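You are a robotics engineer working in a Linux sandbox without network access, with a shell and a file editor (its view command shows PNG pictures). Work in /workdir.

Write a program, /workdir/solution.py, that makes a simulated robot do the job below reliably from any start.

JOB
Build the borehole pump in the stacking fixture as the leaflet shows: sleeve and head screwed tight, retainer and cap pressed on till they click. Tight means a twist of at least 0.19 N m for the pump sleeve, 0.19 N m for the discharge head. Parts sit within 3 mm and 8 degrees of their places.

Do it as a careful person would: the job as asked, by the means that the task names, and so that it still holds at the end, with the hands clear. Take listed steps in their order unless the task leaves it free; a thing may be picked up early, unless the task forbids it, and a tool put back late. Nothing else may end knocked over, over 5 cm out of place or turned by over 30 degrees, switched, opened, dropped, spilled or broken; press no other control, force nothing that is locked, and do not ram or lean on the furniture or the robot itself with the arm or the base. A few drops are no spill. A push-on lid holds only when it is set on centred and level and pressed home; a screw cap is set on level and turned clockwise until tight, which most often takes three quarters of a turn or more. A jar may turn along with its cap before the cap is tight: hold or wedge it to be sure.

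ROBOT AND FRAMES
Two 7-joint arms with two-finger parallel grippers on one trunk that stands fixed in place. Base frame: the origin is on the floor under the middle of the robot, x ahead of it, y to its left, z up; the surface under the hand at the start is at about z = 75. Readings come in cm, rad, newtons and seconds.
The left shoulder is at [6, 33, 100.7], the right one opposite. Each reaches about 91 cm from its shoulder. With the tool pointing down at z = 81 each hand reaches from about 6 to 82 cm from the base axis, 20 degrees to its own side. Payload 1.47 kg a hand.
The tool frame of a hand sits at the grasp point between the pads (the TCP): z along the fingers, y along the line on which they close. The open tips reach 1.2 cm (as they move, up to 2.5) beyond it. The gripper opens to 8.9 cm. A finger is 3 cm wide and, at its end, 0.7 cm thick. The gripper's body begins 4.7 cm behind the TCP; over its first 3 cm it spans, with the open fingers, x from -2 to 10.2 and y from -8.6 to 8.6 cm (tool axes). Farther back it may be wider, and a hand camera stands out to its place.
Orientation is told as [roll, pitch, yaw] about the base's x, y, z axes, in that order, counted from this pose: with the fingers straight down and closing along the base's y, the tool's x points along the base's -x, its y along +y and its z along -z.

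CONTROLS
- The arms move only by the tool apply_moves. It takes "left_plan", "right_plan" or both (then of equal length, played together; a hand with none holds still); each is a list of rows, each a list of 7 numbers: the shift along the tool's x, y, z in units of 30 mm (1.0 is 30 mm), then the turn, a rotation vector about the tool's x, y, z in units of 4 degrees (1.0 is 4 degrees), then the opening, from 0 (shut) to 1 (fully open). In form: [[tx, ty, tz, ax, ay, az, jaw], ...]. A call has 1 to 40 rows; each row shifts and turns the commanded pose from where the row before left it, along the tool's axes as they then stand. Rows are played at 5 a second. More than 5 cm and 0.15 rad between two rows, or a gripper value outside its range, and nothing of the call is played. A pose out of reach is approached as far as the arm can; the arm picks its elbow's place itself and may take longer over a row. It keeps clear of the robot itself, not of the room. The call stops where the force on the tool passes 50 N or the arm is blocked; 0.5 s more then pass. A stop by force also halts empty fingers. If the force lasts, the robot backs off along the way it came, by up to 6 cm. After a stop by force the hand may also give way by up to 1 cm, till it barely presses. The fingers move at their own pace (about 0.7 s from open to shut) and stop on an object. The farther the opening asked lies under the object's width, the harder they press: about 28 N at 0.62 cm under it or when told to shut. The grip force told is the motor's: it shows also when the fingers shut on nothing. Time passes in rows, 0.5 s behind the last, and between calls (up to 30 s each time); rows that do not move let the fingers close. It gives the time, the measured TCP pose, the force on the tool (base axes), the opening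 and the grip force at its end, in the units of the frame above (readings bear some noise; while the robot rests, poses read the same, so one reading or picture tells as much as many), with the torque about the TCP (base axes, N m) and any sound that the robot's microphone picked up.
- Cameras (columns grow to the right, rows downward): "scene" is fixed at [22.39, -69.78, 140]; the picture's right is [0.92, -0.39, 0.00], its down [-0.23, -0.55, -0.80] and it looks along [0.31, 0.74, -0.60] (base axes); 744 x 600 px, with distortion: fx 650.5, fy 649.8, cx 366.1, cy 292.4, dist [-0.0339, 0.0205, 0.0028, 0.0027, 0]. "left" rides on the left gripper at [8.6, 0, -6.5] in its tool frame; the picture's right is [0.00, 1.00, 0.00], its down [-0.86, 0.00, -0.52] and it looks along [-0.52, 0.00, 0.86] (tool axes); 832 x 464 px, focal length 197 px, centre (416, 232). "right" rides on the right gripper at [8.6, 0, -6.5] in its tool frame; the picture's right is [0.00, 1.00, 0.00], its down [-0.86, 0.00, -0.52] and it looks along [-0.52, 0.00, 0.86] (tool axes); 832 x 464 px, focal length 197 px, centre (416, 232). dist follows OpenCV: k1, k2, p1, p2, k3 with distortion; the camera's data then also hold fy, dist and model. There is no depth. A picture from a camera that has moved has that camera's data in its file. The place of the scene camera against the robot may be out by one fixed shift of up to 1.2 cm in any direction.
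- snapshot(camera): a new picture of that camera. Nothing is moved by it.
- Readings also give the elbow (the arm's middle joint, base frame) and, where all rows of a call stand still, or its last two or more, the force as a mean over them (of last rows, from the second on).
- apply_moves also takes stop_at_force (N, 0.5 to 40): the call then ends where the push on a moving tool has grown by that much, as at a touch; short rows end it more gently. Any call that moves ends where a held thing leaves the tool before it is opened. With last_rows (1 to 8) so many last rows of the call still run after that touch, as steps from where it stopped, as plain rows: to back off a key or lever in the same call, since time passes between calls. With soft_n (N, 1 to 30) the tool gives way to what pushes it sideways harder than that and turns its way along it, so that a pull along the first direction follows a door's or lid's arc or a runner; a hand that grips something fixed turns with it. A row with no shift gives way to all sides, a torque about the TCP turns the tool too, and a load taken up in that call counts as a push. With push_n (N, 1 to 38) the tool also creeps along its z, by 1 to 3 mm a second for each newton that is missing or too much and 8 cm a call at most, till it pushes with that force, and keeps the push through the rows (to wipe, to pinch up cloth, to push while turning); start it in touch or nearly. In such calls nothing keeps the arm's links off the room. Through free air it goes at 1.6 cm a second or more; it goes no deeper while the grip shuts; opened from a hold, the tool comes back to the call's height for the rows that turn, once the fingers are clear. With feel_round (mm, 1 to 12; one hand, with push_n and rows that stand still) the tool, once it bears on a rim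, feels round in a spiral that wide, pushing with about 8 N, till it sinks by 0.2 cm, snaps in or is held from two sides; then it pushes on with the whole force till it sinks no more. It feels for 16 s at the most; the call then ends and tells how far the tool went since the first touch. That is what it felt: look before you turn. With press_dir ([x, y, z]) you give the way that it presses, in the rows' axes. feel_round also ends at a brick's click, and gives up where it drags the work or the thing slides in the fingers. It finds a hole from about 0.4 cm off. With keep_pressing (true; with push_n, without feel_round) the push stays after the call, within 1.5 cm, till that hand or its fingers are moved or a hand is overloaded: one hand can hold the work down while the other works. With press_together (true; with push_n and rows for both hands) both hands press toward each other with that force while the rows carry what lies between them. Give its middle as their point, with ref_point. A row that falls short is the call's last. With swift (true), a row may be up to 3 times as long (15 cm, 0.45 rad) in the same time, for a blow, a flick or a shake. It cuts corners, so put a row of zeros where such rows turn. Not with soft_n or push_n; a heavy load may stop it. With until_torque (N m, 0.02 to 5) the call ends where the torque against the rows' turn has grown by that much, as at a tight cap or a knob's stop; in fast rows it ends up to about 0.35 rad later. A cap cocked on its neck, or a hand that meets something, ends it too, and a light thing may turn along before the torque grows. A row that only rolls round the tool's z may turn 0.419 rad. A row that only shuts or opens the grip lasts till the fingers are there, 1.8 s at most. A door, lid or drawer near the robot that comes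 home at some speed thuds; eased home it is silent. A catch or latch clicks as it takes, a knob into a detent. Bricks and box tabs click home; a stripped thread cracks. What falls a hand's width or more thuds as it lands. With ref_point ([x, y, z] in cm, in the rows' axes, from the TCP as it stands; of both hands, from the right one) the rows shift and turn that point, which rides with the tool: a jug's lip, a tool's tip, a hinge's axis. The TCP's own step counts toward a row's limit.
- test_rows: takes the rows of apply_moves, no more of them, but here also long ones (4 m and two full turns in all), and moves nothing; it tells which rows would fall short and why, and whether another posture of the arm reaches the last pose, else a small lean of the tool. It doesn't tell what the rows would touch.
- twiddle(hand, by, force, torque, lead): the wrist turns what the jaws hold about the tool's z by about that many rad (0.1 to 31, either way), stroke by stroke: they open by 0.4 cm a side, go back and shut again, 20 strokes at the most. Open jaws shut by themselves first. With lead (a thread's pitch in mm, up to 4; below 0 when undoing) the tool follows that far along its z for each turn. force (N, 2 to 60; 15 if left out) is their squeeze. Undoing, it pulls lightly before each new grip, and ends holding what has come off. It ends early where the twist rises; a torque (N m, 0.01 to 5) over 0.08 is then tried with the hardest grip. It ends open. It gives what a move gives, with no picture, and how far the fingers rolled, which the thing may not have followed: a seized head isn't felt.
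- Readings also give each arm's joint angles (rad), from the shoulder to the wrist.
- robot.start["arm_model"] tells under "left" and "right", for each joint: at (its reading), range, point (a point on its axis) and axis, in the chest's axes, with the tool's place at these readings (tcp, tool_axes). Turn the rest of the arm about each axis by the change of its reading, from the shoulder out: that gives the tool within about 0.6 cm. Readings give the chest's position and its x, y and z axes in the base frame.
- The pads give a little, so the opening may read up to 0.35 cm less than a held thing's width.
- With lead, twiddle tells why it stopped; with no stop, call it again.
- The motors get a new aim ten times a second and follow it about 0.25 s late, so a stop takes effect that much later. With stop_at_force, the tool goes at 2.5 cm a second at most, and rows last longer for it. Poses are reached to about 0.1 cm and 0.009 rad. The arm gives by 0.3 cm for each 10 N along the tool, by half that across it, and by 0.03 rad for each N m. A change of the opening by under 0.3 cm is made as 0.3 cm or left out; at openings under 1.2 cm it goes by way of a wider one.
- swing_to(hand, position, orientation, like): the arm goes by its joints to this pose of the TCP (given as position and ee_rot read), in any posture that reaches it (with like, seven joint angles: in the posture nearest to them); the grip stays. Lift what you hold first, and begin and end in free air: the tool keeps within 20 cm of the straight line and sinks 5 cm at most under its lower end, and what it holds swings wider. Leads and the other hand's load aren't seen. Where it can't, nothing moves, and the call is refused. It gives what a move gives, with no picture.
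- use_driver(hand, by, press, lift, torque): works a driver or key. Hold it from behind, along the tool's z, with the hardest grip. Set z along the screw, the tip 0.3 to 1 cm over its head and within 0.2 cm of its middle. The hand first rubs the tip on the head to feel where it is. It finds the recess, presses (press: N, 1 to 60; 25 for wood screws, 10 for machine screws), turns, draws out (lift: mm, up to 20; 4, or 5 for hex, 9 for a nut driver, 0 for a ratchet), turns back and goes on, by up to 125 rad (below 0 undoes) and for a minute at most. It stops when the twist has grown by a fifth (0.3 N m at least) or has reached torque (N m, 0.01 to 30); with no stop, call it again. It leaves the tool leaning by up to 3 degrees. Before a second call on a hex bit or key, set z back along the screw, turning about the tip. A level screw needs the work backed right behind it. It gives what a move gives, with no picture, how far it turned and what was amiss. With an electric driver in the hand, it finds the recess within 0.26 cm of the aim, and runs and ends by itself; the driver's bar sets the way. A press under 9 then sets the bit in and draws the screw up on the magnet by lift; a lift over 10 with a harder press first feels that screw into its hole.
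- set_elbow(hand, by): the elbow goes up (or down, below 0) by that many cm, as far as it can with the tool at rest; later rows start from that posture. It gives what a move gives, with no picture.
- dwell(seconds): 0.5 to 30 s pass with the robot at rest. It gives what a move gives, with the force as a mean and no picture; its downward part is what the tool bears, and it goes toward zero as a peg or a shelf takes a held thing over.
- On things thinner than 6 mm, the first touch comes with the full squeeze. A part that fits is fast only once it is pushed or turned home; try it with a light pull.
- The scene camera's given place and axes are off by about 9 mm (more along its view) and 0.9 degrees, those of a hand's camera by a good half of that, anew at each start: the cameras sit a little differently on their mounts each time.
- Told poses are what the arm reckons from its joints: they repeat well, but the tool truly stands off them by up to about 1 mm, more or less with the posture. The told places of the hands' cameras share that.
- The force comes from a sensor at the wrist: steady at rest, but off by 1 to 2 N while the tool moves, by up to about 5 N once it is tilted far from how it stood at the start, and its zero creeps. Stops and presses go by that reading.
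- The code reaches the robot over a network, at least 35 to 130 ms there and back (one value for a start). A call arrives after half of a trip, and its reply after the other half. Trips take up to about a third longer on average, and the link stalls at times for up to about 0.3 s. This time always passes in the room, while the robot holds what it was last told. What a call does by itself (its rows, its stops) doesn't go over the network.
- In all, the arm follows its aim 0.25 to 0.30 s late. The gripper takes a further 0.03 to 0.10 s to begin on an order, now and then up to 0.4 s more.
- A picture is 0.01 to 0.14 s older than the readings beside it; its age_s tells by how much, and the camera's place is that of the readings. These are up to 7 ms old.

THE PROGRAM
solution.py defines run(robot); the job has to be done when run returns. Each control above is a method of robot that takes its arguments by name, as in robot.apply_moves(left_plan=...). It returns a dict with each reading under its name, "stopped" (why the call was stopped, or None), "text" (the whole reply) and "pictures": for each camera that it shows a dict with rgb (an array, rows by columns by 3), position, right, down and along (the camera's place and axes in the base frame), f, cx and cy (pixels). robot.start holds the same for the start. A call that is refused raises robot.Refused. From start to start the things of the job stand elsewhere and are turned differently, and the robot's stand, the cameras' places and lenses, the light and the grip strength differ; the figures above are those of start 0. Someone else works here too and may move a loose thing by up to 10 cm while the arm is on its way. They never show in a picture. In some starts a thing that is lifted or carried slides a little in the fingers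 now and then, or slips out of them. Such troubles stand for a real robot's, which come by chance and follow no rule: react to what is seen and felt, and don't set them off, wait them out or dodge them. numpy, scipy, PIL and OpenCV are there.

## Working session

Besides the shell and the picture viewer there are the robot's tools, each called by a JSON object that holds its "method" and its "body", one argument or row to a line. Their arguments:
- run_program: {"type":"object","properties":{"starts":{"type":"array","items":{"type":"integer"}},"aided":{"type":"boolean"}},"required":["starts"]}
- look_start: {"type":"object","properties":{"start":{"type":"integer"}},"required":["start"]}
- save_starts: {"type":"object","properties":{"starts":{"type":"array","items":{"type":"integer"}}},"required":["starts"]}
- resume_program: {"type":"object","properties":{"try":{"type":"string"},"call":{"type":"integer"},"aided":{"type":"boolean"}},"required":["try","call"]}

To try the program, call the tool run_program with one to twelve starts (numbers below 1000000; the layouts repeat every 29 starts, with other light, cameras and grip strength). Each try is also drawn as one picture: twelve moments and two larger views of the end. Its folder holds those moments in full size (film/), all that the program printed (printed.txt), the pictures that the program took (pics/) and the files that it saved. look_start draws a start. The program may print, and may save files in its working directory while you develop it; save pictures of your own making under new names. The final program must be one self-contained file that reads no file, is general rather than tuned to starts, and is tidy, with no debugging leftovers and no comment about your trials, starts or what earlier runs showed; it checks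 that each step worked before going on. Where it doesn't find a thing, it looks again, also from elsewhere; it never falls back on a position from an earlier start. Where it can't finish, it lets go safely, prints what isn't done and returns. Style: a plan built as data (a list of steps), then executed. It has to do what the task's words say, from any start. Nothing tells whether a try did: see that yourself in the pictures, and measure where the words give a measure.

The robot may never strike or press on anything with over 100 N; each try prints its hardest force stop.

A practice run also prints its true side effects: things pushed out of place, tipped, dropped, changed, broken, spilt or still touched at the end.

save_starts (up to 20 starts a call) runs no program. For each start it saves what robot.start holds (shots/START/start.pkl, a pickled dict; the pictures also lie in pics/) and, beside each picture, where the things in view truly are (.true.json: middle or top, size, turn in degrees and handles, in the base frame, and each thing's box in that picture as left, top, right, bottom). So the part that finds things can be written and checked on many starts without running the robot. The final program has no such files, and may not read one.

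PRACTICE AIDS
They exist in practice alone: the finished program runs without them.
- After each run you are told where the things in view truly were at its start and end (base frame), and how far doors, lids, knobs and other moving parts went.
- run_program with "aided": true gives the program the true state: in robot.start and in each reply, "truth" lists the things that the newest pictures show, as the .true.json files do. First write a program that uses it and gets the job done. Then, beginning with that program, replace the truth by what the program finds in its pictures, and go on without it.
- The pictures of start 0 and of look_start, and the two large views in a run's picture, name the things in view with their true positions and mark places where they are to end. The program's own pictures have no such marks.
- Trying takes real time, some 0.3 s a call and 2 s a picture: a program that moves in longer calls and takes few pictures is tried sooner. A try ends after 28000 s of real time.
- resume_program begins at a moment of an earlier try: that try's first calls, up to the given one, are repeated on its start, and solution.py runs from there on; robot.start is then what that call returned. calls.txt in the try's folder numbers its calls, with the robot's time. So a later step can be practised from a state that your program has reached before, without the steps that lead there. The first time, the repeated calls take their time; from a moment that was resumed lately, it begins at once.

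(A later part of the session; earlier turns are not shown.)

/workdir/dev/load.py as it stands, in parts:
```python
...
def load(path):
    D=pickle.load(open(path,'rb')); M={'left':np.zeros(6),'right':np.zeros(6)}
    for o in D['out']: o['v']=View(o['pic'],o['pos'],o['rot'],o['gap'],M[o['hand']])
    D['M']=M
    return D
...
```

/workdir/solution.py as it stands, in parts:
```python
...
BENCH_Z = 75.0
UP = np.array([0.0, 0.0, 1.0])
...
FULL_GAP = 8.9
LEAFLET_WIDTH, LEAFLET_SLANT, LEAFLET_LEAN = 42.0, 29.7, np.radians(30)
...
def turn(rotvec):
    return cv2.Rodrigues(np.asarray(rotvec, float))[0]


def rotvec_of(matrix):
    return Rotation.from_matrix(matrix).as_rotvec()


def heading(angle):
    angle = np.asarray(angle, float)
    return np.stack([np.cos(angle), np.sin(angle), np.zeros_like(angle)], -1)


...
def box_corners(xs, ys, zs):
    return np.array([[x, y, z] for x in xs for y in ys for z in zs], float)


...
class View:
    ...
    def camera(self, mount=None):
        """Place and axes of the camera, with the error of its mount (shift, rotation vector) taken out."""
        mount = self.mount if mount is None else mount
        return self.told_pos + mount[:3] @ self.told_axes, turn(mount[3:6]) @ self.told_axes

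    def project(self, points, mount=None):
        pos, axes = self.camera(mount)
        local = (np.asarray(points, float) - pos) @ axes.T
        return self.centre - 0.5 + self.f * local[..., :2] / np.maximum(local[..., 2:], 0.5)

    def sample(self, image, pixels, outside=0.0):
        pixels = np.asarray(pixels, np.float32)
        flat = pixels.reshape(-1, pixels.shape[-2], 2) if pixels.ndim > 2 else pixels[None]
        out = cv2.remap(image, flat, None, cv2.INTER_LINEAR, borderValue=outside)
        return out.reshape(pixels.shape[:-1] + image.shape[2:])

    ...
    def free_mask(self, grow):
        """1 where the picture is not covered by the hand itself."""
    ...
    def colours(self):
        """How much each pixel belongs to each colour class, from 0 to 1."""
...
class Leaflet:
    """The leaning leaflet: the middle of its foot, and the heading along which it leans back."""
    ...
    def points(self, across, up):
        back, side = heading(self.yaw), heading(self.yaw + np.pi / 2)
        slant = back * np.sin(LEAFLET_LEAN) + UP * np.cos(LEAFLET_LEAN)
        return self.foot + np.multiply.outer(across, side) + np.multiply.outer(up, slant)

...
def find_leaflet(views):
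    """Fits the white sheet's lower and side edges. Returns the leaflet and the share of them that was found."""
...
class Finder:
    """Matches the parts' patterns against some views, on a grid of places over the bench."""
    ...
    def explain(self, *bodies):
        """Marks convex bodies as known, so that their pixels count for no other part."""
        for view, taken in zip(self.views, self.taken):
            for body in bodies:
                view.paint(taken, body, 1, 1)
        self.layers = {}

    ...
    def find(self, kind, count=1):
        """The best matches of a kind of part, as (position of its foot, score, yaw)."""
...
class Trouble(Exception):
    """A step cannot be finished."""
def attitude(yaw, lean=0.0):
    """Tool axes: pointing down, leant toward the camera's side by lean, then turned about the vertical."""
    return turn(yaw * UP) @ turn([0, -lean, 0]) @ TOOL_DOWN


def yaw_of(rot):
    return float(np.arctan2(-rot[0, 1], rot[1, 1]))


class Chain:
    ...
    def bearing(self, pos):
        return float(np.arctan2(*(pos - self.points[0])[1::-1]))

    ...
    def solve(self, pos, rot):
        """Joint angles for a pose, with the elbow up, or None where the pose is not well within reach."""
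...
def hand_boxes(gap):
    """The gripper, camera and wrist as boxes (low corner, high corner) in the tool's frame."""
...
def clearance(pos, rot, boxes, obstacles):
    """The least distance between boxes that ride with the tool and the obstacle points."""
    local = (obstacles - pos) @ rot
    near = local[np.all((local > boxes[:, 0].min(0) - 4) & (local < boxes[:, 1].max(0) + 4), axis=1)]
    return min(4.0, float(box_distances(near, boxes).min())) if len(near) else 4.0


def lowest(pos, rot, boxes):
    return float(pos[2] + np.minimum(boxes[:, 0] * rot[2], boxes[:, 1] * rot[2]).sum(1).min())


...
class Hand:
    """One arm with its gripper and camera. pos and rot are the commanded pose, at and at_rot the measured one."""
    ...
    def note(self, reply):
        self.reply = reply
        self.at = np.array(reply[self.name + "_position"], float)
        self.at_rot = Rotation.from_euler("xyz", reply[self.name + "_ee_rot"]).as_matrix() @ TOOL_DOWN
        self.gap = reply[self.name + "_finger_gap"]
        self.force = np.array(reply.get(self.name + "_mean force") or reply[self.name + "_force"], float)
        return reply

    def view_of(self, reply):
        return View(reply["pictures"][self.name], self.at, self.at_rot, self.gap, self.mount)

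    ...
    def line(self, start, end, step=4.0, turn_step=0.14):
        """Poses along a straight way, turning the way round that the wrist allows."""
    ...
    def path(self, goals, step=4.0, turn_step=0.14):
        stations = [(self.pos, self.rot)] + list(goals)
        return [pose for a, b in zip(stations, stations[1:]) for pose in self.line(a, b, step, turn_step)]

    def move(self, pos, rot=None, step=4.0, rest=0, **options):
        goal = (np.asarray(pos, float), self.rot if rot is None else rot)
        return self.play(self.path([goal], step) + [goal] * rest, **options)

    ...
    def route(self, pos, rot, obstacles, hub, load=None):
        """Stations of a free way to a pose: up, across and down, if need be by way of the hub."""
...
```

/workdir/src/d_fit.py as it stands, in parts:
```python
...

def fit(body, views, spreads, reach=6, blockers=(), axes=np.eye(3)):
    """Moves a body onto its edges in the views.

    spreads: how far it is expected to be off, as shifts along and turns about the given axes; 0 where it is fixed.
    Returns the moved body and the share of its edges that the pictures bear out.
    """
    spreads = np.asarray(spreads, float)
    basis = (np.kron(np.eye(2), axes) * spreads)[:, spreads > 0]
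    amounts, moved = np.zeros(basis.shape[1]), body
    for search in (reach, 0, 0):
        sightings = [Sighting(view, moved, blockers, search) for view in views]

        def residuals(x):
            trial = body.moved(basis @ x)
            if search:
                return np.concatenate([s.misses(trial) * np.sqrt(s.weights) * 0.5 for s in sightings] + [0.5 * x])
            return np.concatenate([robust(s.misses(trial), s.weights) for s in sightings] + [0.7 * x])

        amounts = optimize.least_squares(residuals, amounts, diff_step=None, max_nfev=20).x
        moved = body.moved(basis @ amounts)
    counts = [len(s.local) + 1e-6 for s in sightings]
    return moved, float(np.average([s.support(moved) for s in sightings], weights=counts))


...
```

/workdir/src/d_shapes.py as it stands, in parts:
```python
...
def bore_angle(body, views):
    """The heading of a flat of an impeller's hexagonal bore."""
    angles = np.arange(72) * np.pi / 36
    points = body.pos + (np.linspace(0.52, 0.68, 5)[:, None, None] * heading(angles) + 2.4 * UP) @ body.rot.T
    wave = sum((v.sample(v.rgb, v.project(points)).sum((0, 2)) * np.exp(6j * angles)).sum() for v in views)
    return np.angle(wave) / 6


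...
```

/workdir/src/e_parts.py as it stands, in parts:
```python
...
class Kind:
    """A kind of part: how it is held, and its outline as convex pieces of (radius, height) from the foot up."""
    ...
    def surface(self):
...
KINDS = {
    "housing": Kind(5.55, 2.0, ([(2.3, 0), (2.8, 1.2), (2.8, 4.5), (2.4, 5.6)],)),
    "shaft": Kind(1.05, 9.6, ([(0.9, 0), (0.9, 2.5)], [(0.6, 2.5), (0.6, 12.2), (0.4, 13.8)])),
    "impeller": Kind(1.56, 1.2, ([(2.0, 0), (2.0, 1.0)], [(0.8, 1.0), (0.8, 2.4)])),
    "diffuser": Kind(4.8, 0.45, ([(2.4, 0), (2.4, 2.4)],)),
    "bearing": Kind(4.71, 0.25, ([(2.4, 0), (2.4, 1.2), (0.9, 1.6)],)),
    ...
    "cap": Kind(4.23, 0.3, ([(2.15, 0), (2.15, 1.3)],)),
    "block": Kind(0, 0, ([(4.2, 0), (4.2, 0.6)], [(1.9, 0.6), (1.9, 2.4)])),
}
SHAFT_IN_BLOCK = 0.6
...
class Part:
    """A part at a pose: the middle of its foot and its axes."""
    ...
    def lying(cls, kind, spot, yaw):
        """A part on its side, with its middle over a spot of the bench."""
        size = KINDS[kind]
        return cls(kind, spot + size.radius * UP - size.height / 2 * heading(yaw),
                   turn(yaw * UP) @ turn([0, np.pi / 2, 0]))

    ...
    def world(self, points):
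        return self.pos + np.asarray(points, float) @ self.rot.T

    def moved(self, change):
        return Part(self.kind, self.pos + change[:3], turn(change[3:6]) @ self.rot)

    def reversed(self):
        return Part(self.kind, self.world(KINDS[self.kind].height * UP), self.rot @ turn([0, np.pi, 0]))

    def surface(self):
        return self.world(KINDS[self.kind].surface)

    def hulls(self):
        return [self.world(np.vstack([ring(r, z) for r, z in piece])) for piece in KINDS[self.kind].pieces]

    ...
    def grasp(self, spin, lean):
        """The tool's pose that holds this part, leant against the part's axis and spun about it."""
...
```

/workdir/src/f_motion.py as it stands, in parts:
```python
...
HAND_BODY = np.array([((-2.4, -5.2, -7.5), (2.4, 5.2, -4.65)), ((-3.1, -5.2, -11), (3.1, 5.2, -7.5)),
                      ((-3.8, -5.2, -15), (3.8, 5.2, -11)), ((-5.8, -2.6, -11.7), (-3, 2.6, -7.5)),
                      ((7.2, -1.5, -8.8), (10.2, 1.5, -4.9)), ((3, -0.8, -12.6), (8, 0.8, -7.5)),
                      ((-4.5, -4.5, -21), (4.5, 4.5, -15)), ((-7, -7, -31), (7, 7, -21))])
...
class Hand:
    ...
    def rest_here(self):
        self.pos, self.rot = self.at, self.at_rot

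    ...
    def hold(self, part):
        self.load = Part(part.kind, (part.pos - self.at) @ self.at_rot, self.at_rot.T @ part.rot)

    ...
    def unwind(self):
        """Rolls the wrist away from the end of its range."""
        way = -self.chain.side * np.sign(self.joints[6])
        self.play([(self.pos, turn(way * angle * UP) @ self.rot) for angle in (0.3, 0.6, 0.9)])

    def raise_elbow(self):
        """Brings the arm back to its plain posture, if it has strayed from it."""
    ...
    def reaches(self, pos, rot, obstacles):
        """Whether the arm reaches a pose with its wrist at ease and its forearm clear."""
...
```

```bash
cd /workdir && cat > src/g_bench.py <<'E'


# ---------------------------------------------------------------- what is known of the bench

class Bench:
    """The leaflet, the fixture with what is built in it, and the loose parts."""

    def __init__(self, leaflet, fixture):
        self.leaflet, self.fixture = leaflet, fixture
        self.loose, self.built, self.block = [], [], None
        sheet = box_corners(np.linspace(-LEAFLET_WIDTH / 2, LEAFLET_WIDTH / 2, 36), np.linspace(0, LEAFLET_SLANT, 26), [0])
        back = heading(leaflet.yaw)
        face = leaflet.points(sheet[:, 0], sheet[:, 1])
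        prop = face + np.outer(19 * (1 - sheet[:, 1] / LEAFLET_SLANT), back)
        plate = fixture.world(box_corners(np.linspace(-5.5, 5.5, 12), np.linspace(-6.5, 6.5, 14), [1.3]))
        shelf = fixture.pos + box_corners(np.linspace(27, 45, 7), np.linspace(-70, 70, 48), [58])
        self.fixed = np.vstack([face, prop[::2], plate, fixture.surface(), shelf])

    def others(self, part=None):
        """The things that stand on the bench besides this part."""
        return [other for other in self.loose + [self.block] if other is not None and other is not part]

    def surroundings(self, without=None):
        return np.vstack([self.fixed] + [part.surface() for part in self.others(without)])

    def stack(self):
        return np.vstack([self.fixture.surface()] + [part.surface() for part in self.built])

    def obstacles(self, without=None):
        return np.vstack([self.surroundings(without), self.stack()])

    def top(self):
        return float(self.stack()[:, 2].max())

    def last(self, kind):
        return [part for part in [self.fixture] + self.built if part.kind == kind][-1]

    def blockers(self, part=None):
        return [other for other in self.built + self.others(part) if other is not part]

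    def add(self, part):
        self.loose.append(part)
        if part.kind == "shaft" and part.upright:
            self.block = Part("block", part.pos - SHAFT_IN_BLOCK * UP)

    def sight(self, part, views, spread=0.6, reach=6):
        """Fits a part that rests on the bench to the views. Returns it with the share of edges borne out."""
        if part.kind == "shaft" and part.upright:
            spreads = (spread, spread, 0, 0.01, 0.01, 0)
        else:
            spreads = (spread, spread, 0, 0, 0, 0 if part.upright else 0.1)
        near = [other for other in self.built + [self.block] if other is not None]
        return fit(part, views, spreads, reach, near)

    def search(self, views, kinds, around=None):
        """Looks for parts of these kinds in the views, and notes those that it finds."""
        low, high = self.fixture.pos - [24, 56, 0], self.fixture.pos + [29, 56, 0]
        if around is not None:
            low, high = np.maximum(low, around - 16), np.minimum(high, around + 16)
        finder = Finder(views, low, high, [self.leaflet.corners()])
        plate = self.fixture.world(box_corners((-5.5, 5.5), (-6.5, 6.5), (0, 1)))
        finder.explain(plate, *[hull for part in [self.fixture] + self.built + self.others() for hull in part.hulls()])
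        for kind in SEARCH_ORDER:
            for spot, score, yaw in finder.find(kind, kinds.count(kind)) if kind in kinds else []:
                if score > 0.4:
                    part = Part.lying(kind, spot, yaw) if kind == "sleeve" else Part(kind, spot)
                    self.add(part.moved(np.r_[0, 0, SHAFT_IN_BLOCK * (kind == "shaft"), 0, 0, 0]))
                    finder.explain(*self.loose[-1].hulls(), *(self.block.hulls() if kind == "shaft" else []))

    def refresh(self, view):
        """Notes which loose parts have left their places, and looks for them nearby."""
        for part in list(self.loose):
            body = self.block if part.kind == "shaft" and part.upright else part
            pixels = view.project(body.middle + 0.8 * (body.surface() - body.middle))
            seen = view.sample(view.free_mask(4), pixels) > 0.99
            if seen.mean() > 0.6 and np.linalg.norm(part.pos - view.camera()[0]) < 45 \
                    and view.sample(view.colours["bench"], pixels)[seen].mean() > 0.7:
                self.loose.remove(part)
                if body is self.block:
                    self.block = None
                self.search([view], [part.kind], part.pos)


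SEARCH_ORDER = ("cap", "retainer", "head", "bearing", "shaft", "diffuser", "sleeve", "housing", "impeller", "poppet")
E
python3 - <<'E'
p='/workdir/src/e_parts.py'; s=open(p).read()
s=s.replace('''    "block": Kind(''','''    "fixture": Kind(0, 0, ([(3.8, 1.0), (3.8, 2.2)],)),
    "block": Kind(''')
open(p,'w').write(s)
E
cat > src/h_job.py <<'E'


# ---------------------------------------------------------------- the plan

@dataclass(frozen=True)
class Step:
    """One step of the leaflet. Heights are those of the part's foot over the bench."""
    kind: str
    onto: str           # the part that it is lined up with
    entry: float        # where it first meets that part
    seat: float         # where it ends
    finish: str = "rest"
    keyed: bool = False
    leans: tuple = (0.0, -0.26, -0.52, -0.75, 0.26, 0.52)


STAGE_FLOOR, STAGE_HEIGHT, SHAFT_TIP = 6.6, 2.4, 17.8
PAST_SHAFT = (-0.52, -0.65, 0.52, -0.78)    # leans that let the bare shaft pass beside the gripper
UPRIGHT_ONLY = (0.0,)


def stage(number):
    seat = STAGE_FLOOR + number * STAGE_HEIGHT
    leans = PAST_SHAFT if number < 2 else Step.leans
    return [Step("impeller", "shaft", SHAFT_TIP, seat, keyed=True, leans=leans),
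            Step("diffuser", "shaft", SHAFT_TIP, seat, leans=leans)]


PLAN = [
    Step("housing", "fixture", 2.2, 1.0, keyed=True),
    Step("shaft", "housing", 6.6, 4.0),
    *stage(0), *stage(1), *stage(2), *stage(3),
    Step("bearing", "shaft", SHAFT_TIP, 16.2),
    Step("sleeve", "bearing", 17.5, 5.5, "screw", leans=UPRIGHT_ONLY),
    Step("head", "sleeve", 18.9, 17.35, "screw", leans=UPRIGHT_ONLY),
    Step("poppet", "head", 22.35, 19.4),
    Step("retainer", "head", 23.0, 21.75, "click", leans=UPRIGHT_ONLY),
    Step("cap", "retainer", 23.55, 22.4, "click", leans=UPRIGHT_ONLY),
]


# ---------------------------------------------------------------- doing the job

CAMERA = np.array([8.6, 0.0, -6.5])
SIXTH = np.pi / 3
SPINS = np.radians(np.arange(0, 360, 15))


class Setback(Exception):
    """Something did not go as planned; the step can be tried again."""


class Job:
    def __init__(self, robot):
        self.robot = robot
        self.hands = [Hand(robot, name) for name in ("left", "right")]
        self.active = None
        self.bench = None
        self.axis = {}           # the fixture's middle as each arm reckons it
        self.key_angle = 0.0     # heading of a flat of the hexagon that the next keyed part has to match

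    # ---- moving about

    def obstacles(self, hand, without=None):
        other = self.hands[hand is self.hands[0]]
        corners = np.vstack([box_corners(*box.T) for box in hand_boxes(other.gap)])
        return np.vstack([self.bench.obstacles(without), other.at + corners @ other.at_rot.T])

    def room(self, pos, rot, boxes, obstacles):
        """The least clearance at a pose and on the way straight up from it."""
        return min(clearance(pos + rise * UP, rot, boxes, obstacles) for rise in (0, 2, 4, 7, 10))

    def travel(self, hand, pos, rot):
        stations = hand.route(pos, rot, self.obstacles(hand), self.bench.fixture.pos - [12, 0, 0])
        stopped = hand.play(hand.path(stations) + stations[-1:])
        if stopped:
            raise Setback("the %s hand was stopped on its way: %s" % (hand.name, stopped))

    def park(self, hand):
        pos = np.array([max(32.0, self.bench.fixture.pos[0] - 16), hand.chain.side * 52.0, BENCH_Z + 28])
        self.travel(hand, pos, attitude(hand.chain.bearing(pos) + np.pi))
        hand.raise_elbow()

    def use(self, hand):
        if self.active not in (None, hand):
            self.park(self.active)
        self.active = hand

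    def look(self, hand):
        view, other = hand.look(), self.hands[hand is self.hands[0]]
        view.screens = [other.at + box_corners(*box.T) @ other.at_rot.T for box in hand_boxes(other.gap)]
        return view

    def vantage(self, hand, target, distance, elevation, lean, twists):
        """A free pose from which the camera has a clear sight of the target, or None."""
        obstacles, boxes = self.obstacles(hand), hand.boxes()
        for twist in twists:
            yaw = hand.chain.bearing(target) + twist
            rot, sight = attitude(yaw, lean), np.sin(elevation) * UP - np.cos(elevation) * heading(yaw)
            pos = target + distance * sight - rot @ CAMERA
            along = (obstacles - target) @ sight
            hiding = (along > 4.5) & (along < distance) & (obstacles[:, 2] > BENCH_Z + 1.5) \
                & (np.linalg.norm(np.cross(obstacles - target, sight), axis=1) < 1.5)
            if not hiding.any() and self.room(pos, rot, boxes, obstacles) > 1.0 and hand.reaches(pos, rot, obstacles):
                return pos, rot
        return None

    # ---- finding things

    def overview(self, hand, ahead, aside):
        """A picture from high over a place of the bench, given against the fixture."""
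        eye = self.bench.fixture.pos + [ahead, aside, 37.0]
        for yaw, lean in ((np.pi, -0.25), (np.pi, -0.5), (hand.chain.bearing(eye) + np.pi, -0.7)):
            rot = attitude(yaw, lean)
            pos = eye - rot @ CAMERA
            if hand.reaches(pos, rot, self.bench.fixed) and clearance(pos, rot, hand.boxes(), self.bench.fixed) > 2:
                self.use(hand)
                self.travel(hand, pos, rot)
                return [self.look(hand)]
        return []

    def missing(self):
        kinds = [step.kind for step in PLAN]
        for part in self.bench.built + self.bench.loose + [hand.load for hand in self.hands if hand.load]:
            kinds.remove(part.kind)
        return kinds

    def survey(self):
        """Finds the leaflet, the fixture and the parts, and the errors of the cameras' mounts."""
        views = [hand.view_of(self.robot.start) for hand in self.hands]
        leaflet, _ = find_leaflet(views)
        spot = Finder(views, (30, -25), (80, 35), [leaflet.corners()]).find("fixture")[0][0]
        self.bench = Bench(leaflet, Part("fixture", spot))
        seen = {hand: [view] for hand, view in zip(self.hands, views)}
        for hand in self.hands:
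            hand.unwind()
        self.active = self.hands[1]
        for hand in self.hands:
            for aside in (30, 6) if hand is self.hands[0] else (-30, -6):
                seen[hand] += self.overview(hand, -3, aside)
            self.axis[hand] = calibrate(hand.mount, self.bench.fixture, seen[hand])[0].pos
        self.bench = Bench(leaflet, Part("fixture", np.mean(list(self.axis.values()), 0)))
        self.bench.search([view for hand in self.hands for view in seen[hand][1:]], self.missing())
        for hand in self.hands[::-1]:
            self.calibrate(hand, seen[hand][1:])

    def calibrate(self, hand, views):
        self.use(hand)
        fixture, near = Part("fixture", self.axis[hand]), np.radians([0, 15, -15, 30, -30, 45, -45])
        for twist, elevation, lean in ((np.pi, 1.3, -0.2), (1.7, 0.9, 0.0), (4.6, 0.8, 0.3)):
            for distance in (16, 20, 24, 28):
                pose = self.vantage(hand, fixture.pos + 2 * UP, distance, elevation, lean, twist + near)
                if pose:
                    self.travel(hand, *pose)
                    views = views + [self.look(hand)]
                    break
        fixture = calibrate(hand.mount, fixture, views)[0]
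        self.axis[hand], self.key_angle = fixture.pos, rotvec_of(fixture.rot)[2]

    def seek(self, kind):
        """The loose parts of a kind; where none is known, it looks for them from several places."""
        for ahead, aside in ((-3, 6), (-3, -6), (-3, 30), (-3, -30), (8, 34), (8, -34), (-12, 20), (-12, -20), (None, 0)):
            parts = [part for part in self.bench.loose if part.kind == kind]
            if parts:
                return parts
            if ahead is not None:
                self.bench.search(self.overview(self.hands[aside < 0], ahead, aside), self.missing())
        raise Trouble("the %s is not to be seen" % kind)

    # ---- choosing how to hold a part

    def pose_for(self, load, foot, spin):
        """The tool's pose that holds its load upright with the foot at a place."""
        rot = turn(spin * UP) @ load.rot.T
        return foot - rot @ load.pos, rot

    def placing(self, hand, load, foot, rise, spins):
        """The best spin with which the hand can lower its load onto a place from this height, or None."""
        around, stack = self.bench.surroundings(), self.bench.stack()
        fingers = hand_boxes(KINDS[load.kind].width + 2)
        in_fixture = np.linalg.norm((foot - self.bench.fixture.pos)[:2]) < 2
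        poses = {spin: self.pose_for(load, foot, spin) for spin in spins}
        for margin in (1.2, 0.4):
            for spin in sorted(spins, key=lambda s: abs(hand.chain.twist(*poses[s]) - np.pi)):
                pos, rot = poses[spin]
                if self.room(pos, rot, fingers, around) > margin and lowest(pos, rot, HAND_BODY) > BENCH_Z + margin \
                        and self.room(pos, rot, HAND_BODY if in_fixture else fingers, stack) > margin / 4 \
                        and all(hand.reaches(pos + up * UP, rot, around) for up in (0, rise)):
                    return spin
        return None

    def choose(self, parts, leans, serves):
        """The best hand, part, spin and lean for a grasp that serves its purpose, or None."""
        options, verdicts = [], {}
        for part in parts:
            for rank, lean in enumerate(leans):
                for spin in SPINS if part.upright else (0.0, np.pi):
                    pos, rot = part.grasp(spin, lean)
                    if rot[2, 2] > -0.2 or lowest(pos, rot, HAND_BODY) < BENCH_Z + 1:
                        continue
                    for hand in self.hands:
                        across = max(0.0, hand.chain.side * (self.bench.fixture.pos[1] - pos[1]))
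                        cost = 2 * rank + across / 6 + abs(hand.chain.twist(pos, rot) - np.pi) + (hand is not self.active)
                        options.append((cost, hand, part, spin, lean, pos, rot))
        options.sort(key=lambda option: option[0])
        obstacles = {part: self.bench.obstacles(part) for part in parts}
        for margin in (1.2, 0.6, 0.2):
            for _, hand, part, spin, lean, pos, rot in options:
                if self.room(pos, rot, hand_boxes(KINDS[part.kind].width + 2), obstacles[part]) < margin \
                        or not all(hand.reaches(pos + up * UP, rot, obstacles[part]) for up in (0, 8)):
                    continue
                if (hand, lean) not in verdicts:
                    verdicts[hand, lean] = serves(hand, Part(part.kind, (part.pos - pos) @ rot, rot.T @ part.rot))
                if verdicts[hand, lean]:
                    return hand, part, spin, lean
        return None

    def free_spot(self, hand, load):
        """A clear place on the bench where the hand can stand its load, with the spin for it, or None."""
        middle, obstacles = self.bench.fixture.pos, self.bench.obstacles()
        spots = middle + box_corners(np.arange(-17, 6, 2.0), np.arange(-36, 37, 2.0), [0])
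        low = obstacles[obstacles[:, 2] < BENCH_Z + 22][::2, :2]
        rooms = np.array([np.linalg.norm(low - spot[:2], axis=1).min() for spot in spots])
        costs = np.linalg.norm(spots - middle - [-6, hand.chain.side * 20, 0], axis=1) - 4 * np.minimum(rooms, 11)
        for index in np.argsort(costs)[:25]:
            if rooms[index] > KINDS[load.kind].radius + 2:
                spin = self.placing(hand, load, spots[index], 8, SPINS)
                if spin is not None:
                    return spots[index], spin
        return None

    # ---- picking up and setting down

    def foot_key(self, hand, part):
        """Turns the housing's frame so that x faces a flat of its foot."""
        twists = np.pi + np.radians([0, 20, -20, 40, -40, 60, -60, 80, -80, 100, -100, 120, -120])
        pose = self.vantage(hand, part.pos + 0.6 * UP, 21, 0.52, 0.45, twists) \
            or self.vantage(hand, part.pos + 0.6 * UP, 27, 0.6, 0.35, twists)
        if pose is None:
            return 0.0
        self.travel(hand, *pose)
        view = self.look(hand)
        self.confirm(part, view)
        return foot_angle(part, [view])[0]

    def confirm(self, part, view, reach=7):
        """Sets a loose part to where this view shows it."""
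        self.bench.refresh(view)
        if part not in self.bench.loose:
            raise Setback("the %s has been moved" % part.kind)
        fitted, support = self.bench.sight(part, [view], reach=reach)
        if support < 0.4:
            self.bench.loose.remove(part)
            self.bench.search([view], self.missing(), part.pos)
            raise Setback("the %s is not where it was seen" % part.kind)
        part.pos, part.rot = fitted.pos, fitted.rot

    def pick(self, hand, part, spin, lean):
        size = KINDS[part.kind]
        self.use(hand)
        key = self.foot_key(hand, part) if part.kind == "housing" else 0.0
        hand.opening = min(size.width + 2, FULL_GAP)
        pos, rot = part.grasp(spin, lean)
        clear = max(BENCH_Z + 6.5, part.surface()[:, 2].max() + 1.5)
        rise = (clear - lowest(pos, rot, hand_boxes(size.width))) * UP
        self.travel(hand, pos + rise, rot)
        self.confirm(part, self.look(hand))
        pos, rot = part.grasp(spin, lean)
        try:
            if hand.move(pos + rise, rot) or hand.move(pos, step=0.5, rest=1, stop_at_force=8):
                raise Setback("the fingers met something on their way down to the %s" % part.kind)
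            view = self.look(hand)
            self.confirm(part, view, 4)
            if part.kind == "impeller":
                key = bore_angle(part, [view])
            self.close(hand, part)
        except Setback:
            hand.grip(size.width + 2)
            hand.move(hand.pos + rise)
            raise
        if part.kind == "shaft":
            key = yaw_of(hand.at_rot) + np.pi / 2
        self.bench.loose.remove(part)
        hand.hold(part.moved(np.r_[0, 0, 0, key * part.rot[:, 2]]))
        hand.load.pos[1] = 0.0
        hand.move(hand.pos + 3 * UP, step=1.0)

    def close(self, hand, part):
        width = KINDS[part.kind].width
        hand.grip(0)
        if part.kind == "shaft" and width + 0.06 < hand.gap < width + 0.4:
            hand.grip(width + 1)
            hand.move(hand.pos, turn(0.35 * UP) @ hand.rot)
            hand.grip(0)
        if abs(hand.gap - width) > 0.35:
            raise Setback("the fingers did not close on the %s" % part.kind)

    def check_load(self, hand, view=None):
        """Makes sure that the part is still held, and takes from a view how it sits in the fingers."""
        if abs(hand.gap - KINDS[hand.load.kind].width) > 0.5:
            kind, hand.load = hand.load.kind, None
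            raise Setback("the %s slipped out of the fingers" % kind)
        if view is None:
            return
        held = hand.held()
        pivot = hand.at + hand.at_rot[:, 2]
        near = fit(held, [view], (0.12, 0.06, 0.1, 0.004, 0.02, 0.004), 3, axes=hand.at_rot, pivot=pivot)
        far = fit(held, [view], (0.5, 0.06, 0.5, 0.004, 0.15, 0.004), 14, axes=hand.at_rot, pivot=pivot)
        hand.hold(far[0] if far[1] > near[1] + 0.08 else near[0])

    def bring(self, hand, foot, spin):
        """Moves the held part upright to a place, till the measured pose bears that out."""
        pos, rot = self.pose_for(hand.load, foot, spin)
        hand.move(pos, rot, step=1.0, rest=1)
        for _ in range(3):
            miss = foot - hand.held().pos
            if np.linalg.norm(miss[:2]) < 0.025:
                break
            hand.move(hand.pos + miss, rest=1)

    def lower(self, hand, stations, force=6.0):
        """Lowers the held part through (foot, step) stations till it touches. Returns the foot's height."""
        offset, poses, start = hand.pos - hand.held().pos, [], (hand.pos, hand.rot)
        for foot, step in stations:
            if foot[2] + offset[2] < start[0][2]:
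                poses += hand.line(start, (foot + offset, hand.rot), step)
                start = poses[-1]
        hand.play(poses, stop_at_force=force)
        self.check_load(hand)
        return hand.held().pos[2] - BENCH_Z

    def let_go(self, hand, clear):
        """Opens the fingers and lifts them to a height."""
        hand.grip(hand.gap + 1.6)
        hand.load = None
        hand.move(hand.pos + max(0.5, clear - lowest(hand.pos, hand.rot, hand.boxes())) * UP, step=1.5, rest=1)

    def set_down(self, hand):
        """Stands the held part on a clear place of the bench."""
        place = self.free_spot(hand, hand.load)
        if place is None:
            raise Trouble("there is no place to stand the %s" % hand.load.kind)
        spot, spin = place
        self.travel(hand, *self.pose_for(hand.load, spot + 2.5 * UP, spin))
        self.check_load(hand, self.look(hand))
        self.bring(hand, spot + 1.0 * UP, spin)
        self.lower(hand, [(spot - 0.8 * UP, 0.12)], 5.0)
        part = Part(hand.load.kind, np.r_[hand.held().pos[:2], BENCH_Z])
        self.let_go(hand, BENCH_Z + KINDS[part.kind].height + 1.5)
        self.bench.loose.append(part)

    def fetch(self, step):
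        """Takes up a part so that it can go onto the stack; if need be it first stands it in a better place."""
        foot = self.bench.fixture.pos + step.seat * UP
        rise = step.entry + 2 - step.seat
        for _ in range(3):
            parts = self.seek(step.kind)
            choice = self.choose([part for part in parts if part.upright], step.leans,
                                 lambda hand, load: self.placing(hand, load, foot, rise, SPINS) is not None)
            if choice:
                self.pick(*choice)
                return choice[0]
            if parts[0].kind == "sleeve" and not parts[0].upright:
                parts = parts + [parts[0].reversed()]
            leans = Step.leans if parts[0].upright else (0.79, 1.05, -1.05, 0.52, -1.3, 1.3)
            choice = self.choose(parts, leans, lambda hand, load: self.free_spot(hand, load) is not None)
            if choice is None:
                break
            if choice[1] not in self.bench.loose:
                self.bench.loose[self.bench.loose.index(parts[0])] = choice[1]
            self.pick(*choice)
            self.set_down(choice[0])
        raise Trouble("the %s cannot be taken hold of" % step.kind)

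    # ---- building

    def sight_target(self, hand, step, view):
        """Where the axis of the part that takes the held one passes the height of entry."""
        target = self.bench.last(step.onto)
        blockers = self.bench.blockers(target) + [hand.held()]
        if step.onto == "shaft":
            start = Part("shaft", np.r_[self.axis[hand][:2], target.pos[2]], target.rot)
            fitted, support = fit(start, [view], (0.03, 0.03, 0.03, 0.02, 0.02, 0), 6, blockers)
        else:
            fitted, support = fit(target, [view], (0.2, 0.2, 0.05, 0, 0, 0), 4, blockers)
        if support < 0.35:
            return self.axis[hand] + step.entry * UP
        return fitted.world((BENCH_Z + step.entry - fitted.pos[2]) * UP)

    def insert(self, hand, step):
        """Lines the held part up with the stack and lowers it onto its seat."""
        seat = self.axis[hand] + step.seat * UP
        spins = self.key_angle + SIXTH * np.arange(6) if step.keyed else SPINS
        spin = self.placing(hand, hand.load, seat, step.entry + 2 - step.seat, spins)
        if spin is None:
            self.set_down(hand)
            raise Setback("the %s cannot be brought onto the stack as it is held" % step.kind)
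        self.travel(hand, *self.pose_for(hand.load, self.axis[hand] + (step.entry + 2.2) * UP, spin))
        view = self.look(hand)
        self.check_load(hand, view)
        mouth = self.sight_target(hand, step, view)
        self.bring(hand, mouth + 0.5 * UP, spin)
        if step.onto != "shaft":
            seat[:2] = mouth[:2]
        narrow = min(2.2 if step.onto == "shaft" else 0.8, mouth[2] - seat[2])
        stations = [(mouth - narrow * UP, 0.14), (seat + 0.6 * UP, 0.45), (seat - 0.5 * UP, 0.12)]
        height = self.lower(hand, stations)
        if height > step.seat + {"rest": 0.3, "screw": 1.6, "click": 0.9}[step.finish]:
            hand.move(hand.pos + 0.2 * UP)
            hand.play([(hand.pos, hand.rot)] * 3, push_n=8, feel_round=4, press_dir=(-hand.rot[2]).tolist())
            hand.rest_here()
            height = self.lower(hand, stations)
            if height > step.seat + {"rest": 0.3, "screw": 1.6, "click": 0.9}[step.finish]:
                raise Trouble("the %s does not go down to its seat" % step.kind)
        if step.kind == "shaft":
            self.key_angle = spin

    def rest(self, hand, step):
        pass

    def screw(self, hand, step):
        hand.note(self.robot.twiddle(hand=hand.name, by=20, force=20, torque=0.3, lead=1.5))
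        hand.rest_here()

    def click(self, hand, step):
        self.lower(hand, [(hand.held().pos - 2.0 * UP, 0.06)], 30.0)

    def build(self, step):
        hand = self.fetch(step)
        self.insert(hand, step)
        getattr(self, step.finish)(hand, step)
        part = Part(step.kind, hand.held().pos)
        self.bench.built.append(part)
        self.let_go(hand, self.bench.top() + 1.5)
        view = self.look(hand)
        fitted, support = fit(part, [view], (0.15, 0.15, 0.2, 0.01, 0.01, 0), 5, self.bench.blockers(part))
        if support > 0.4:
            part.pos = fitted.pos

    def carry_out(self, step):
        for _ in range(5):
            try:
                return self.build(step)
            except Setback as setback:
                print(setback)
        raise Trouble("the %s could not be fitted" % step.kind)


def run(robot):
    job = Job(robot)
    try:
        job.survey()
        for step in PLAN:
            job.carry_out(step)
        job.park(job.active)
    except Trouble as trouble:
        print("Not done:", trouble)
E
python3 - <<'E'
p='/workdir/src/d_fit.py'; s=open(p).read()
s=s.replace("def fit(body, views, spreads, reach=6, blockers=(), axes=np.eye(3)):","def fit(body, views, spreads, reach=6, blockers=(), axes=np.eye(3), pivot=None):")
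s=s.replace("""    basis = (np.kron(np.eye(2), axes) * spreads)[:, spreads > 0]
""","""    basis = np.kron(np.eye(2), axes) * spreads
    if pivot is not None:
        basis[:3] += np.cross(basis[3:].T, body.pos - pivot).T
    basis = basis[:, spreads > 0]
""")
open(p,'w').write(s)
E
cat > dev/z_debug.py <<'E'


# ================================================================ development only
import pickle as _pickle, time as _time, traceback as _traceback
_LOG = []
_REPLIES = []
_NOW = [0, 0.0]


def _r(v, n=2):
    return np.round(np.asarray(v, float), n).tolist()


def _log(*a):
    _LOG.append("[%d %.0fs] " % tuple(_NOW) + " ".join(str(x) for x in a))


class _Robot:
    def __init__(self, robot):
        self._robot, self.start, self.Refused = robot, robot.start, robot.Refused
        self._keep("start", {}, robot.start)

    def _keep(self, name, kw, reply):
        r = dict(reply)
        r["pictures"] = {c: {k: v for k, v in p.items() if k != "rgb"} for c, p in (reply.get("pictures") or {}).items()}
        _REPLIES.append((name, kw, r))

    def __getattr__(self, name):
        def call(**kw):
            _NOW[0] += 1
            try:
                reply = getattr(self._robot, name)(**kw)
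            except self.Refused as e:
                _log("REFUSED", name, e)
                _REPLIES.append((name, kw, str(e)))
                raise
            _NOW[1] = reply.get("time_s", _NOW[1])
            self._keep(name, kw, reply)
            extra = [l for l in reply["text"].split("\n") if l and not l.startswith(("left_", "right_", "chest", "time_s", "truth"))]
            if name != "snapshot" and (reply.get("stopped") or extra):
                h = kw.get("hand") or ("left" if "left_plan" in kw else "right")
                _log("  <%s>" % name, " | ".join(extra)[:330], "F", reply.get(h + "_force"), "T", reply.get(h + "_torque"))
            return reply
        return call


def _trace(owner, name, show):
    inner = getattr(owner, name) if not isinstance(owner, dict) else owner[name]

    def wrapped(*a, **k):
        out = inner(*a, **k)
        try:
            text = show(out, *a, **k)
            if text:
                _log(text)
        except Exception as e:
            _log("trace error", name, repr(e))
        return out
    if isinstance(owner, dict):
        owner[name] = wrapped
    else:
        setattr(owner, name, wrapped)


def _tilt(rot):
    return _r(np.degrees(rot[:2, 2]), 1)


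_trace(globals(), "fit", lambda o, b, v, s, reach=6, *a, **k: "    fit %s r%s sup %.2f at %s d %s tilt %s" % (
    b.kind, reach, o[1], _r(o[0].pos), _r(o[0].pos - b.pos), _tilt(o[0].rot)))
_trace(globals(), "calibrate", lambda o, m, f, v: "calib n%d %s fixture %s yaw %.3f sup %.2f" % (
    len(v), _r(m, 3), _r(o[0].pos), rotvec_of(o[0].rot)[2], o[1]))
_trace(globals(), "foot_angle", lambda o, *a: "    foot_angle %.1f clarity %.2f" % (np.degrees(o[0]), o[1]))
_trace(globals(), "bore_angle", lambda o, *a: "    bore_angle %s" % (o,))
_trace(Bench, "search", lambda o, s, v, kinds, *a: "search %s -> %s" % (
    kinds if len(kinds) < 5 else len(kinds), [(p.kind, _r(p.middle[:2], 1)) for p in s.loose if p.kind in kinds]))
_trace(Job, "choose", lambda o, *a: "choose " + ("None" if o is None else "%s %s %s spin %.0f lean %.2f" % (
    o[0].name, o[1].kind, _r(o[1].pos, 1), np.degrees(o[2]), o[3])))
_trace(Job, "close", lambda o, s, h, p: "  closed gap %.2f joints %s" % (h.gap, _r(h.joints, 1)))
_trace(Job, "sight_target", lambda o, s, h, *a: "  mouth-axis %s joints %s" % (_r(o - s.axis[h]), _r(h.joints, 1)))
_trace(Job, "lower", lambda o, s, h, *a: "  lowered to %.2f off axis %s F %s gap %.2f" % (
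    o, _r((h.held().pos - s.axis[h])[:2]), _r(h.force, 1), h.gap))
_trace(Job, "build", lambda o, s, step: "BUILT %s at %s" % (step.kind, _r(s.bench.built[-1].pos - s.axis[s.active])))
_run, _print = run, print


def print(*a):
    _log("PRINT", *a)
    _print(*a)


def run(robot):
    t0 = _time.process_time()
    try:
        _run(_Robot(robot))
    except Exception:
        _log(_traceback.format_exc())
        _print(_traceback.format_exc()[-600:])
    _log("cpu %.0f s" % (_time.process_time() - t0))
    open("log.txt", "w").write("\n".join(_LOG) + "\n")
    _pickle.dump(_REPLIES, open("replies.pkl", "wb"))
E
cat > build.sh <<'E'
#!/bin/bash
# usage: build.sh [final | extra dev files]
cd /workdir
if [ "$1" = final ]; then cat src/*.py > solution.py; else cat src/*.py dev/z_debug.py "$@" > solution.py; fi
python3 -c "import ast,sys; exec(compile(open('solution.py').read(),'solution.py','exec'),{'__name__':'x'})" && wc -l solution.py
E
chmod +x build.sh; ./build.sh
cat > dev/fake.py <<'E'
# kinematic stand-in for the robot: checks planning code without the simulator
exec(open('/workdir/dev/load.py').read())
FIX=pickle.load(open('/workdir/dev/fix.pkl','rb'))
def truth(s):
    T={}
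    for f in glob.glob(f'/workdir/shots/{s}/pics/*.true.json'):
        for t in json.load(open(f))['things']: T[(t['name'],tuple(t['centre']))]=t
    return list(T.values())
def parts_of(things):
    out=[]
    for t in things:
        k=t['name'].split()[-1]; c=np.array(t['centre'][:2]+[75.])
        if k not in KINDS or k in('block','fixture'): continue
        out.append(Part.lying(k,c,np.radians(t['yaw']+90)) if k=='sleeve' else Part(k,c+0.6*UP*(k=='shaft')))
    return out
class R0:
    Refused=Exception
    def __init__(s,start): s.start=start
def job_of(s):
    st=pickle.load(open(f'/workdir/shots/{s}/start.pkl','rb')); j=Job(R0(st)); F,foot,yaw=FIX[s]
    j.bench=Bench(Leaflet(foot,yaw),Part('fixture',F))
    for p in parts_of(truth(s)): j.bench.add(p)
    for h in j.hands:
        j.axis[h]=F
        pos=np.array([max(32.0,F[0]-16),h.chain.side*52.0,103]); h.pos=h.at=pos; h.rot=h.at_rot=attitude(h.chain.bearing(pos)+np.pi)
    return j
E
cat > dev/t_plan.py <<'E'
exec(open('/workdir/dev/fake.py').read())
def play(self,poses,**o):
    for p,r in poses[::3]:
        if self.chain.solve(p,r) is None: BAD.append(p.round(0).tolist()); break
    ROWS[0]+=len(poses)
    if poses: self.pos,self.rot=poses[-1]; self.at,self.at_rot=poses[-1]
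Hand.play=play; Hand.raise_elbow=lambda s:None
def grip(self,o): self.opening=o; self.gap=o if o>0 else self.want
Hand.grip=grip
Job.look=lambda s,h:None; Job.confirm=lambda *a:None; Job.check_load=lambda *a:None
Job.sight_target=lambda s,h,st,v:s.axis[h]+st.entry*UP
foot_angle=lambda *a:(0.3,2); bore_angle=lambda *a:0.2
fit=lambda b,*a,**k:(b,1)
Job.screw=Job.click=Job.rest
_pick=Job.pick
def pick(s,h,p,spin,lean):
    h.want=KINDS[p.kind].width; MSG.append(f'{p.kind[:3]}{h.name[0].upper()}'+(f'{np.degrees(lean):.0f}' if lean else '')); _pick(s,h,p,spin,lean)
Job.pick=pick
_van=Job.vantage
def van(*a):
    o=_van(*a)
    if o is None: MSG.append('(novantage)')
    return o
Job.vantage=van
_low=Job.lower
Job.lower=lambda s,h,st,f=6:_low(s,h,st[:-1]+[(st[-1][0]+0.5*UP,0.12)],f)
for s in (map(int,sys.argv[1:]) if len(sys.argv)>1 else range(29)):
    j=job_of(s); MSG=[]; BAD=[]; ROWS=[0]; t0=time.time()
    n=len(j.bench.loose)
    for k in j.missing(): MSG.append('no-'+k); 
    plan=list(PLAN)
    try:
        for st in PLAN:
            if not [p for p in j.bench.loose if p.kind==st.kind]:
                j.bench.built.append(Part(st.kind,j.bench.fixture.pos+st.seat*UP)); continue
            j.build(st)
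        j.park(j.active)
    except (Trouble,Setback) as e: MSG.append('!!! '+str(e))
    print(s,' '.join(MSG),BAD[:2] or '',ROWS[0],'%.0fs'%(time.time()-t0),flush=True)
E
python3 dev/t_plan.py 0 1
```

```text
1498 solution.py
0 houL shaL impL-30 difL-30 impL-30 difR-30 impL difR impL difL beaL sleR60 sleR heaR popR retR capR  1486 14s
1 houL shaL impL-30 difL-30 impL-30 difR-30 impL difR impL difR beaL sleL74 sleL heaR popR-15 retL capL  1593 10s
```

```bash
cd /workdir && wc -l src/*.py && (python3 dev/t_plan.py > dev/plan_out.txt 2>&1 &)
```

```text
   49 src/a_head.py
   94 src/b_view.py
  173 src/c_survey.py
  169 src/d_fit.py
   50 src/d_shapes.py
  108 src/e_parts.py
  213 src/f_motion.py
   84 src/g_bench.py
  457 src/h_job.py
 1397 total
```

{"method": "run_program", "body": {
  "starts": [0,3,1],
  "aided": true
}}

```text
start 0: the program ran to its end; ended at 16 s after 4 calls; force stops 0; side effects: none; picture: runs/008_start0/film.png
truly, at the start (base frame, cm): intake housing middle [46.4, 23.5, 77.8], turned 50.0 degrees; pump shaft middle [56.1, 29.0, 82.5], turned -69.0 degrees; stage impeller middle [34.5, 18.3, 76.2], turned -118.0 degrees; stage diffuser middle [61.5, 3.9, 76.2], turned -112.0 degrees; stage impeller middle [48.6, 42.1, 76.2], turned -40.0 degrees; stage diffuser middle [39.2, 8.6, 76.2], turned 151.0 degrees; stage impeller middle [35.3, 27.2, 76.2], turned 56.0 degrees; stage diffuser middle [32.0, -23.6, 76.2], turned 154.0 degrees; stage impeller middle [38.3, 39.9, 76.2], turned 140.0 degrees; stage diffuser middle [40.5, -1.8, 76.2], turned -76.0 degrees; top bearing middle [60.5, 19.0, 75.8], turned 55.0 degrees; valve poppet middle [57.4, -8.6, 76.8], turned 36.0 degrees; pump sleeve middle [74.0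, -23.1, 77.7], turned -69.0 degrees; discharge head middle [41.6, -20.3, 77.5], turned -53.0 degrees; valve retainer middle [50.3, -12.7, 75.9], turned -90.0 degrees; outlet cap middle [50.9, -24.4, 75.6], turned 150.0 degrees
truly, at the end (base frame, cm): intake housing middle [46.4, 23.5, 77.8], turned 50.0 degrees; pump shaft middle [56.1, 29.0, 82.5], turned -69.0 degrees; stage impeller middle [34.5, 18.3, 76.2], turned -118.0 degrees; stage diffuser middle [61.5, 3.9, 76.2], turned -112.0 degrees; stage impeller middle [48.6, 42.1, 76.2], turned -40.0 degrees; stage diffuser middle [39.2, 8.6, 76.2], turned 151.0 degrees; stage impeller middle [35.3, 27.2, 76.2], turned 56.0 degrees; stage diffuser middle [32.0, -23.6, 76.2], turned 154.0 degrees; stage impeller middle [38.3, 39.9, 76.2], turned 140.0 degrees; stage diffuser middle [40.5, -1.8, 76.2], turned -76.0 degrees; top bearing middle [60.5, 19.0, 75.8], turned 55.0 degrees; valve poppet middle [57.4, -8.6, 76.8], turned 36.0 degrees; pump sleeve middle [74.0, -23.1, 77.7], turned -69.0 degrees; discharge head middle [41.6, -20.3, 77.5], turned -53.0 degrees; valve retainer middle [50.3, -12.7, 75.9], turned -90.0 degrees; outlet cap middle [50.9, -24.4, 75.6], turned 150.0 degrees
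last):
  File "solution.py", line 1492, in run
    _run(_Robot(robot))
    ~~~~^^^^^^^^^^^^^^^
  File "solution.py", line 1392, in run
    job.survey()
    ~~~~~~~~~~^^
  File "solution.py", line 1080, in survey
    seen[hand] += self.overview(hand, -3, aside)
                  ~~~~~~~~~~~~~^^^^^^^^^^^^^^^^^
  File "solution.py", line 1059, in overview
    return [self.look(hand)]
            ~~~~~~~~~^^^^^^
  File "solution.py", line 1030, in look
    view, other = hand.look(), self.hands[hand is self.hands[0]]
                  ^^^^^^^^^
AttributeError: 'Hand' object has no attribute 'look'

start 3: the program ran to its end; ended at 14 s after 4 calls; force stops 0; side effects: none; picture: runs/008_start3/film.png
truly, at the start (base frame, cm): intake housing middle [21.3, 14.6, 77.8], turned 107.0 degrees; pump shaft middle [43.7, 19.8, 82.5], turned -122.0 degrees; stage impeller middle [37.4, 40.8, 76.2], turned -70.0 degrees; stage diffuser middle [47.7, -21.8, 76.2], turned 172.0 degrees; stage impeller middle [34.3, 26.0, 76.2], turned -104.0 degrees; stage diffuser middle [28.7, -3.8, 76.2], turned 175.0 degrees; stage impeller middle [51.9, 2.5, 76.2], turned -112.0 degrees; stage diffuser middle [39.1, -12.3, 76.2], turned -81.0 degrees; stage impeller middle [33.2, 7.7, 76.2], turned 175.0 degrees; stage diffuser middle [35.2, -23.5, 76.2], turned 148.0 degrees; top bearing middle [32.6, 16.9, 75.8], turned -49.0 degrees; valve poppet middle [32.3, -37.2, 76.8], turned 0.0 degrees; pump sleeve middle [43.9, -39.2, 77.7], turned 58.0 degrees; discharge head middle [58.6, -33.3, 77.5], turned -7.0 degrees; valve retainer middle [25.6, -11.4, 75.9], turned 179.0 degrees; outlet cap middle [26.8, -43.9, 75.6], turned 117.0 degrees
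truly, at the end (base frame, cm): intake housing middle [21.3, 14.6, 77.8], turned 107.0 degrees; pump shaft middle [43.7, 19.8, 82.5], turned -122.0 degrees; stage impeller middle [37.4, 40.8, 76.2], turned -70.0 degrees; stage diffuser middle [47.7, -21.8, 76.2], turned 172.0 degrees; stage impeller middle [34.3, 26.0, 76.2], turned -104.0 degrees; stage diffuser middle [28.7, -3.8, 76.2], turned 175.0 degrees; stage impeller middle [51.9, 2.5, 76.2], turned -112.0 degrees; stage diffuser middle [39.1, -12.3, 76.2], turned -81.0 degrees; stage impeller middle [33.2, 7.7, 76.2], turned 175.0 degrees; stage diffuser middle [35.2, -23.5, 76.2], turned 148.0 degrees; top bearing middle [32.6, 16.9, 75.8], turned -49.0 degrees; valve poppet middle [32.3, -37.2, 76.8], turned 0.0 degrees; pump sleeve middle [43.9, -39.2, 77.7], turned 58.0 degrees; discharge head middle [58.6, -33.3, 77.5], turned -7.0 degrees; valve retainer middle [25.6, -11.4, 75.9], turned 179.0 degrees; outlet cap middle [26.8, -43.9, 75.6], turned 117.0 degrees
last):
  File "solution.py", line 1492, in run
    _run(_Robot(robot))
    ~~~~^^^^^^^^^^^^^^^
  File "solution.py", line 1392, in run
    job.survey()
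    ~~~~~~~~~~^^
  File "solution.py", line 1080, in survey
    seen[hand] += self.overview(hand, -3, aside)
                  ~~~~~~~~~~~~~^^^^^^^^^^^^^^^^^
  File "solution.py", line 1059, in overview
    return [self.look(hand)]
            ~~~~~~~~~^^^^^^
  File "solution.py", line 1030, in look
    view, other = hand.look(), self.hands[hand is self.hands[0]]
                  ^^^^^^^^^
AttributeError: 'Hand' object has no attribute 'look'

start 1: the program ran to its end; ended at 16 s after 4 calls; force stops 0; side effects: none; picture: runs/008_start1/film.png
truly, at the start (base frame, cm): intake housing middle [42.6, 30.3, 77.8], turned 177.0 degrees; pump shaft middle [55.9, 34.3, 82.5], turned -83.0 degrees; stage impeller middle [34.1, 30.2, 76.2], turned -68.0 degrees; stage diffuser middle [39.8, 21.4, 76.2], turned -22.0 degrees; stage impeller middle [34.6, 52.3, 76.2], turned -45.0 degrees; stage diffuser middle [52.9, 3.7, 76.2], turned 91.0 degrees; stage impeller middle [36.3, 14.1, 76.2], turned 22.0 degrees; stage diffuser middle [62.0, 0.0, 76.2], turned 60.0 degrees; stage impeller middle [56.3, 59.6, 76.2], turned -35.0 degrees; stage diffuser middle [54.6, -9.6, 76.2], turned 172.0 degrees; top bearing middle [40.6, 40.7, 75.8], turned 166.0 degrees; valve poppet middle [44.6, -10.4, 76.8], turned 50.0 degrees; pump sleeve middle [60.9, 22.8, 77.7], turned -43.0 degrees; discharge head middle [66.5, -17.1, 77.5], turned -48.0 degrees; valve retainer middle [35.2, -9.0, 75.9], turned 124.0 degrees; outlet cap middle [38.2, -25.0, 75.6], turned -163.0 degrees
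truly, at the end (base frame, cm): intake housing middle [42.6, 30.3, 77.8], turned 177.0 degrees; pump shaft middle [55.9, 34.3, 82.5], turned -83.0 degrees; stage impeller middle [34.1, 30.2, 76.2], turned -68.0 degrees; stage diffuser middle [39.8, 21.4, 76.2], turned -22.0 degrees; stage impeller middle [34.6, 52.3, 76.2], turned -45.0 degrees; stage diffuser middle [52.9, 3.7, 76.2], turned 91.0 degrees; stage impeller middle [36.3, 14.1, 76.2], turned 22.0 degrees; stage diffuser middle [62.0, 0.0, 76.2], turned 60.0 degrees; stage impeller middle [56.3, 59.6, 76.2], turned -35.0 degrees; stage diffuser middle [54.6, -9.6, 76.2], turned 172.0 degrees; top bearing middle [40.6, 40.7, 75.8], turned 166.0 degrees; valve poppet middle [44.6, -10.4, 76.8], turned 50.0 degrees; pump sleeve middle [60.9, 22.8, 77.7], turned -43.0 degrees; discharge head middle [66.5, -17.1, 77.5], turned -48.0 degrees; valve retainer middle [35.2, -9.0, 75.9], turned 124.0 degrees; outlet cap middle [38.2, -25.0, 75.6], turned -163.0 degrees
last):
  File "solution.py", line 1492, in run
    _run(_Robot(robot))
    ~~~~^^^^^^^^^^^^^^^
  File "solution.py", line 1392, in run
    job.survey()
    ~~~~~~~~~~^^
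  File "solution.py", line 1080, in survey
    seen[hand] += self.overview(hand, -3, aside)
                  ~~~~~~~~~~~~~^^^^^^^^^^^^^^^^^
  File "solution.py", line 1059, in overview
    return [self.look(hand)]
            ~~~~~~~~~^^^^^^
  File "solution.py", line 1030, in look
    view, other = hand.look(), self.hands[hand is self.hands[0]]
                  ^^^^^^^^^
AttributeError: 'Hand' object has no attribute 'look'
```

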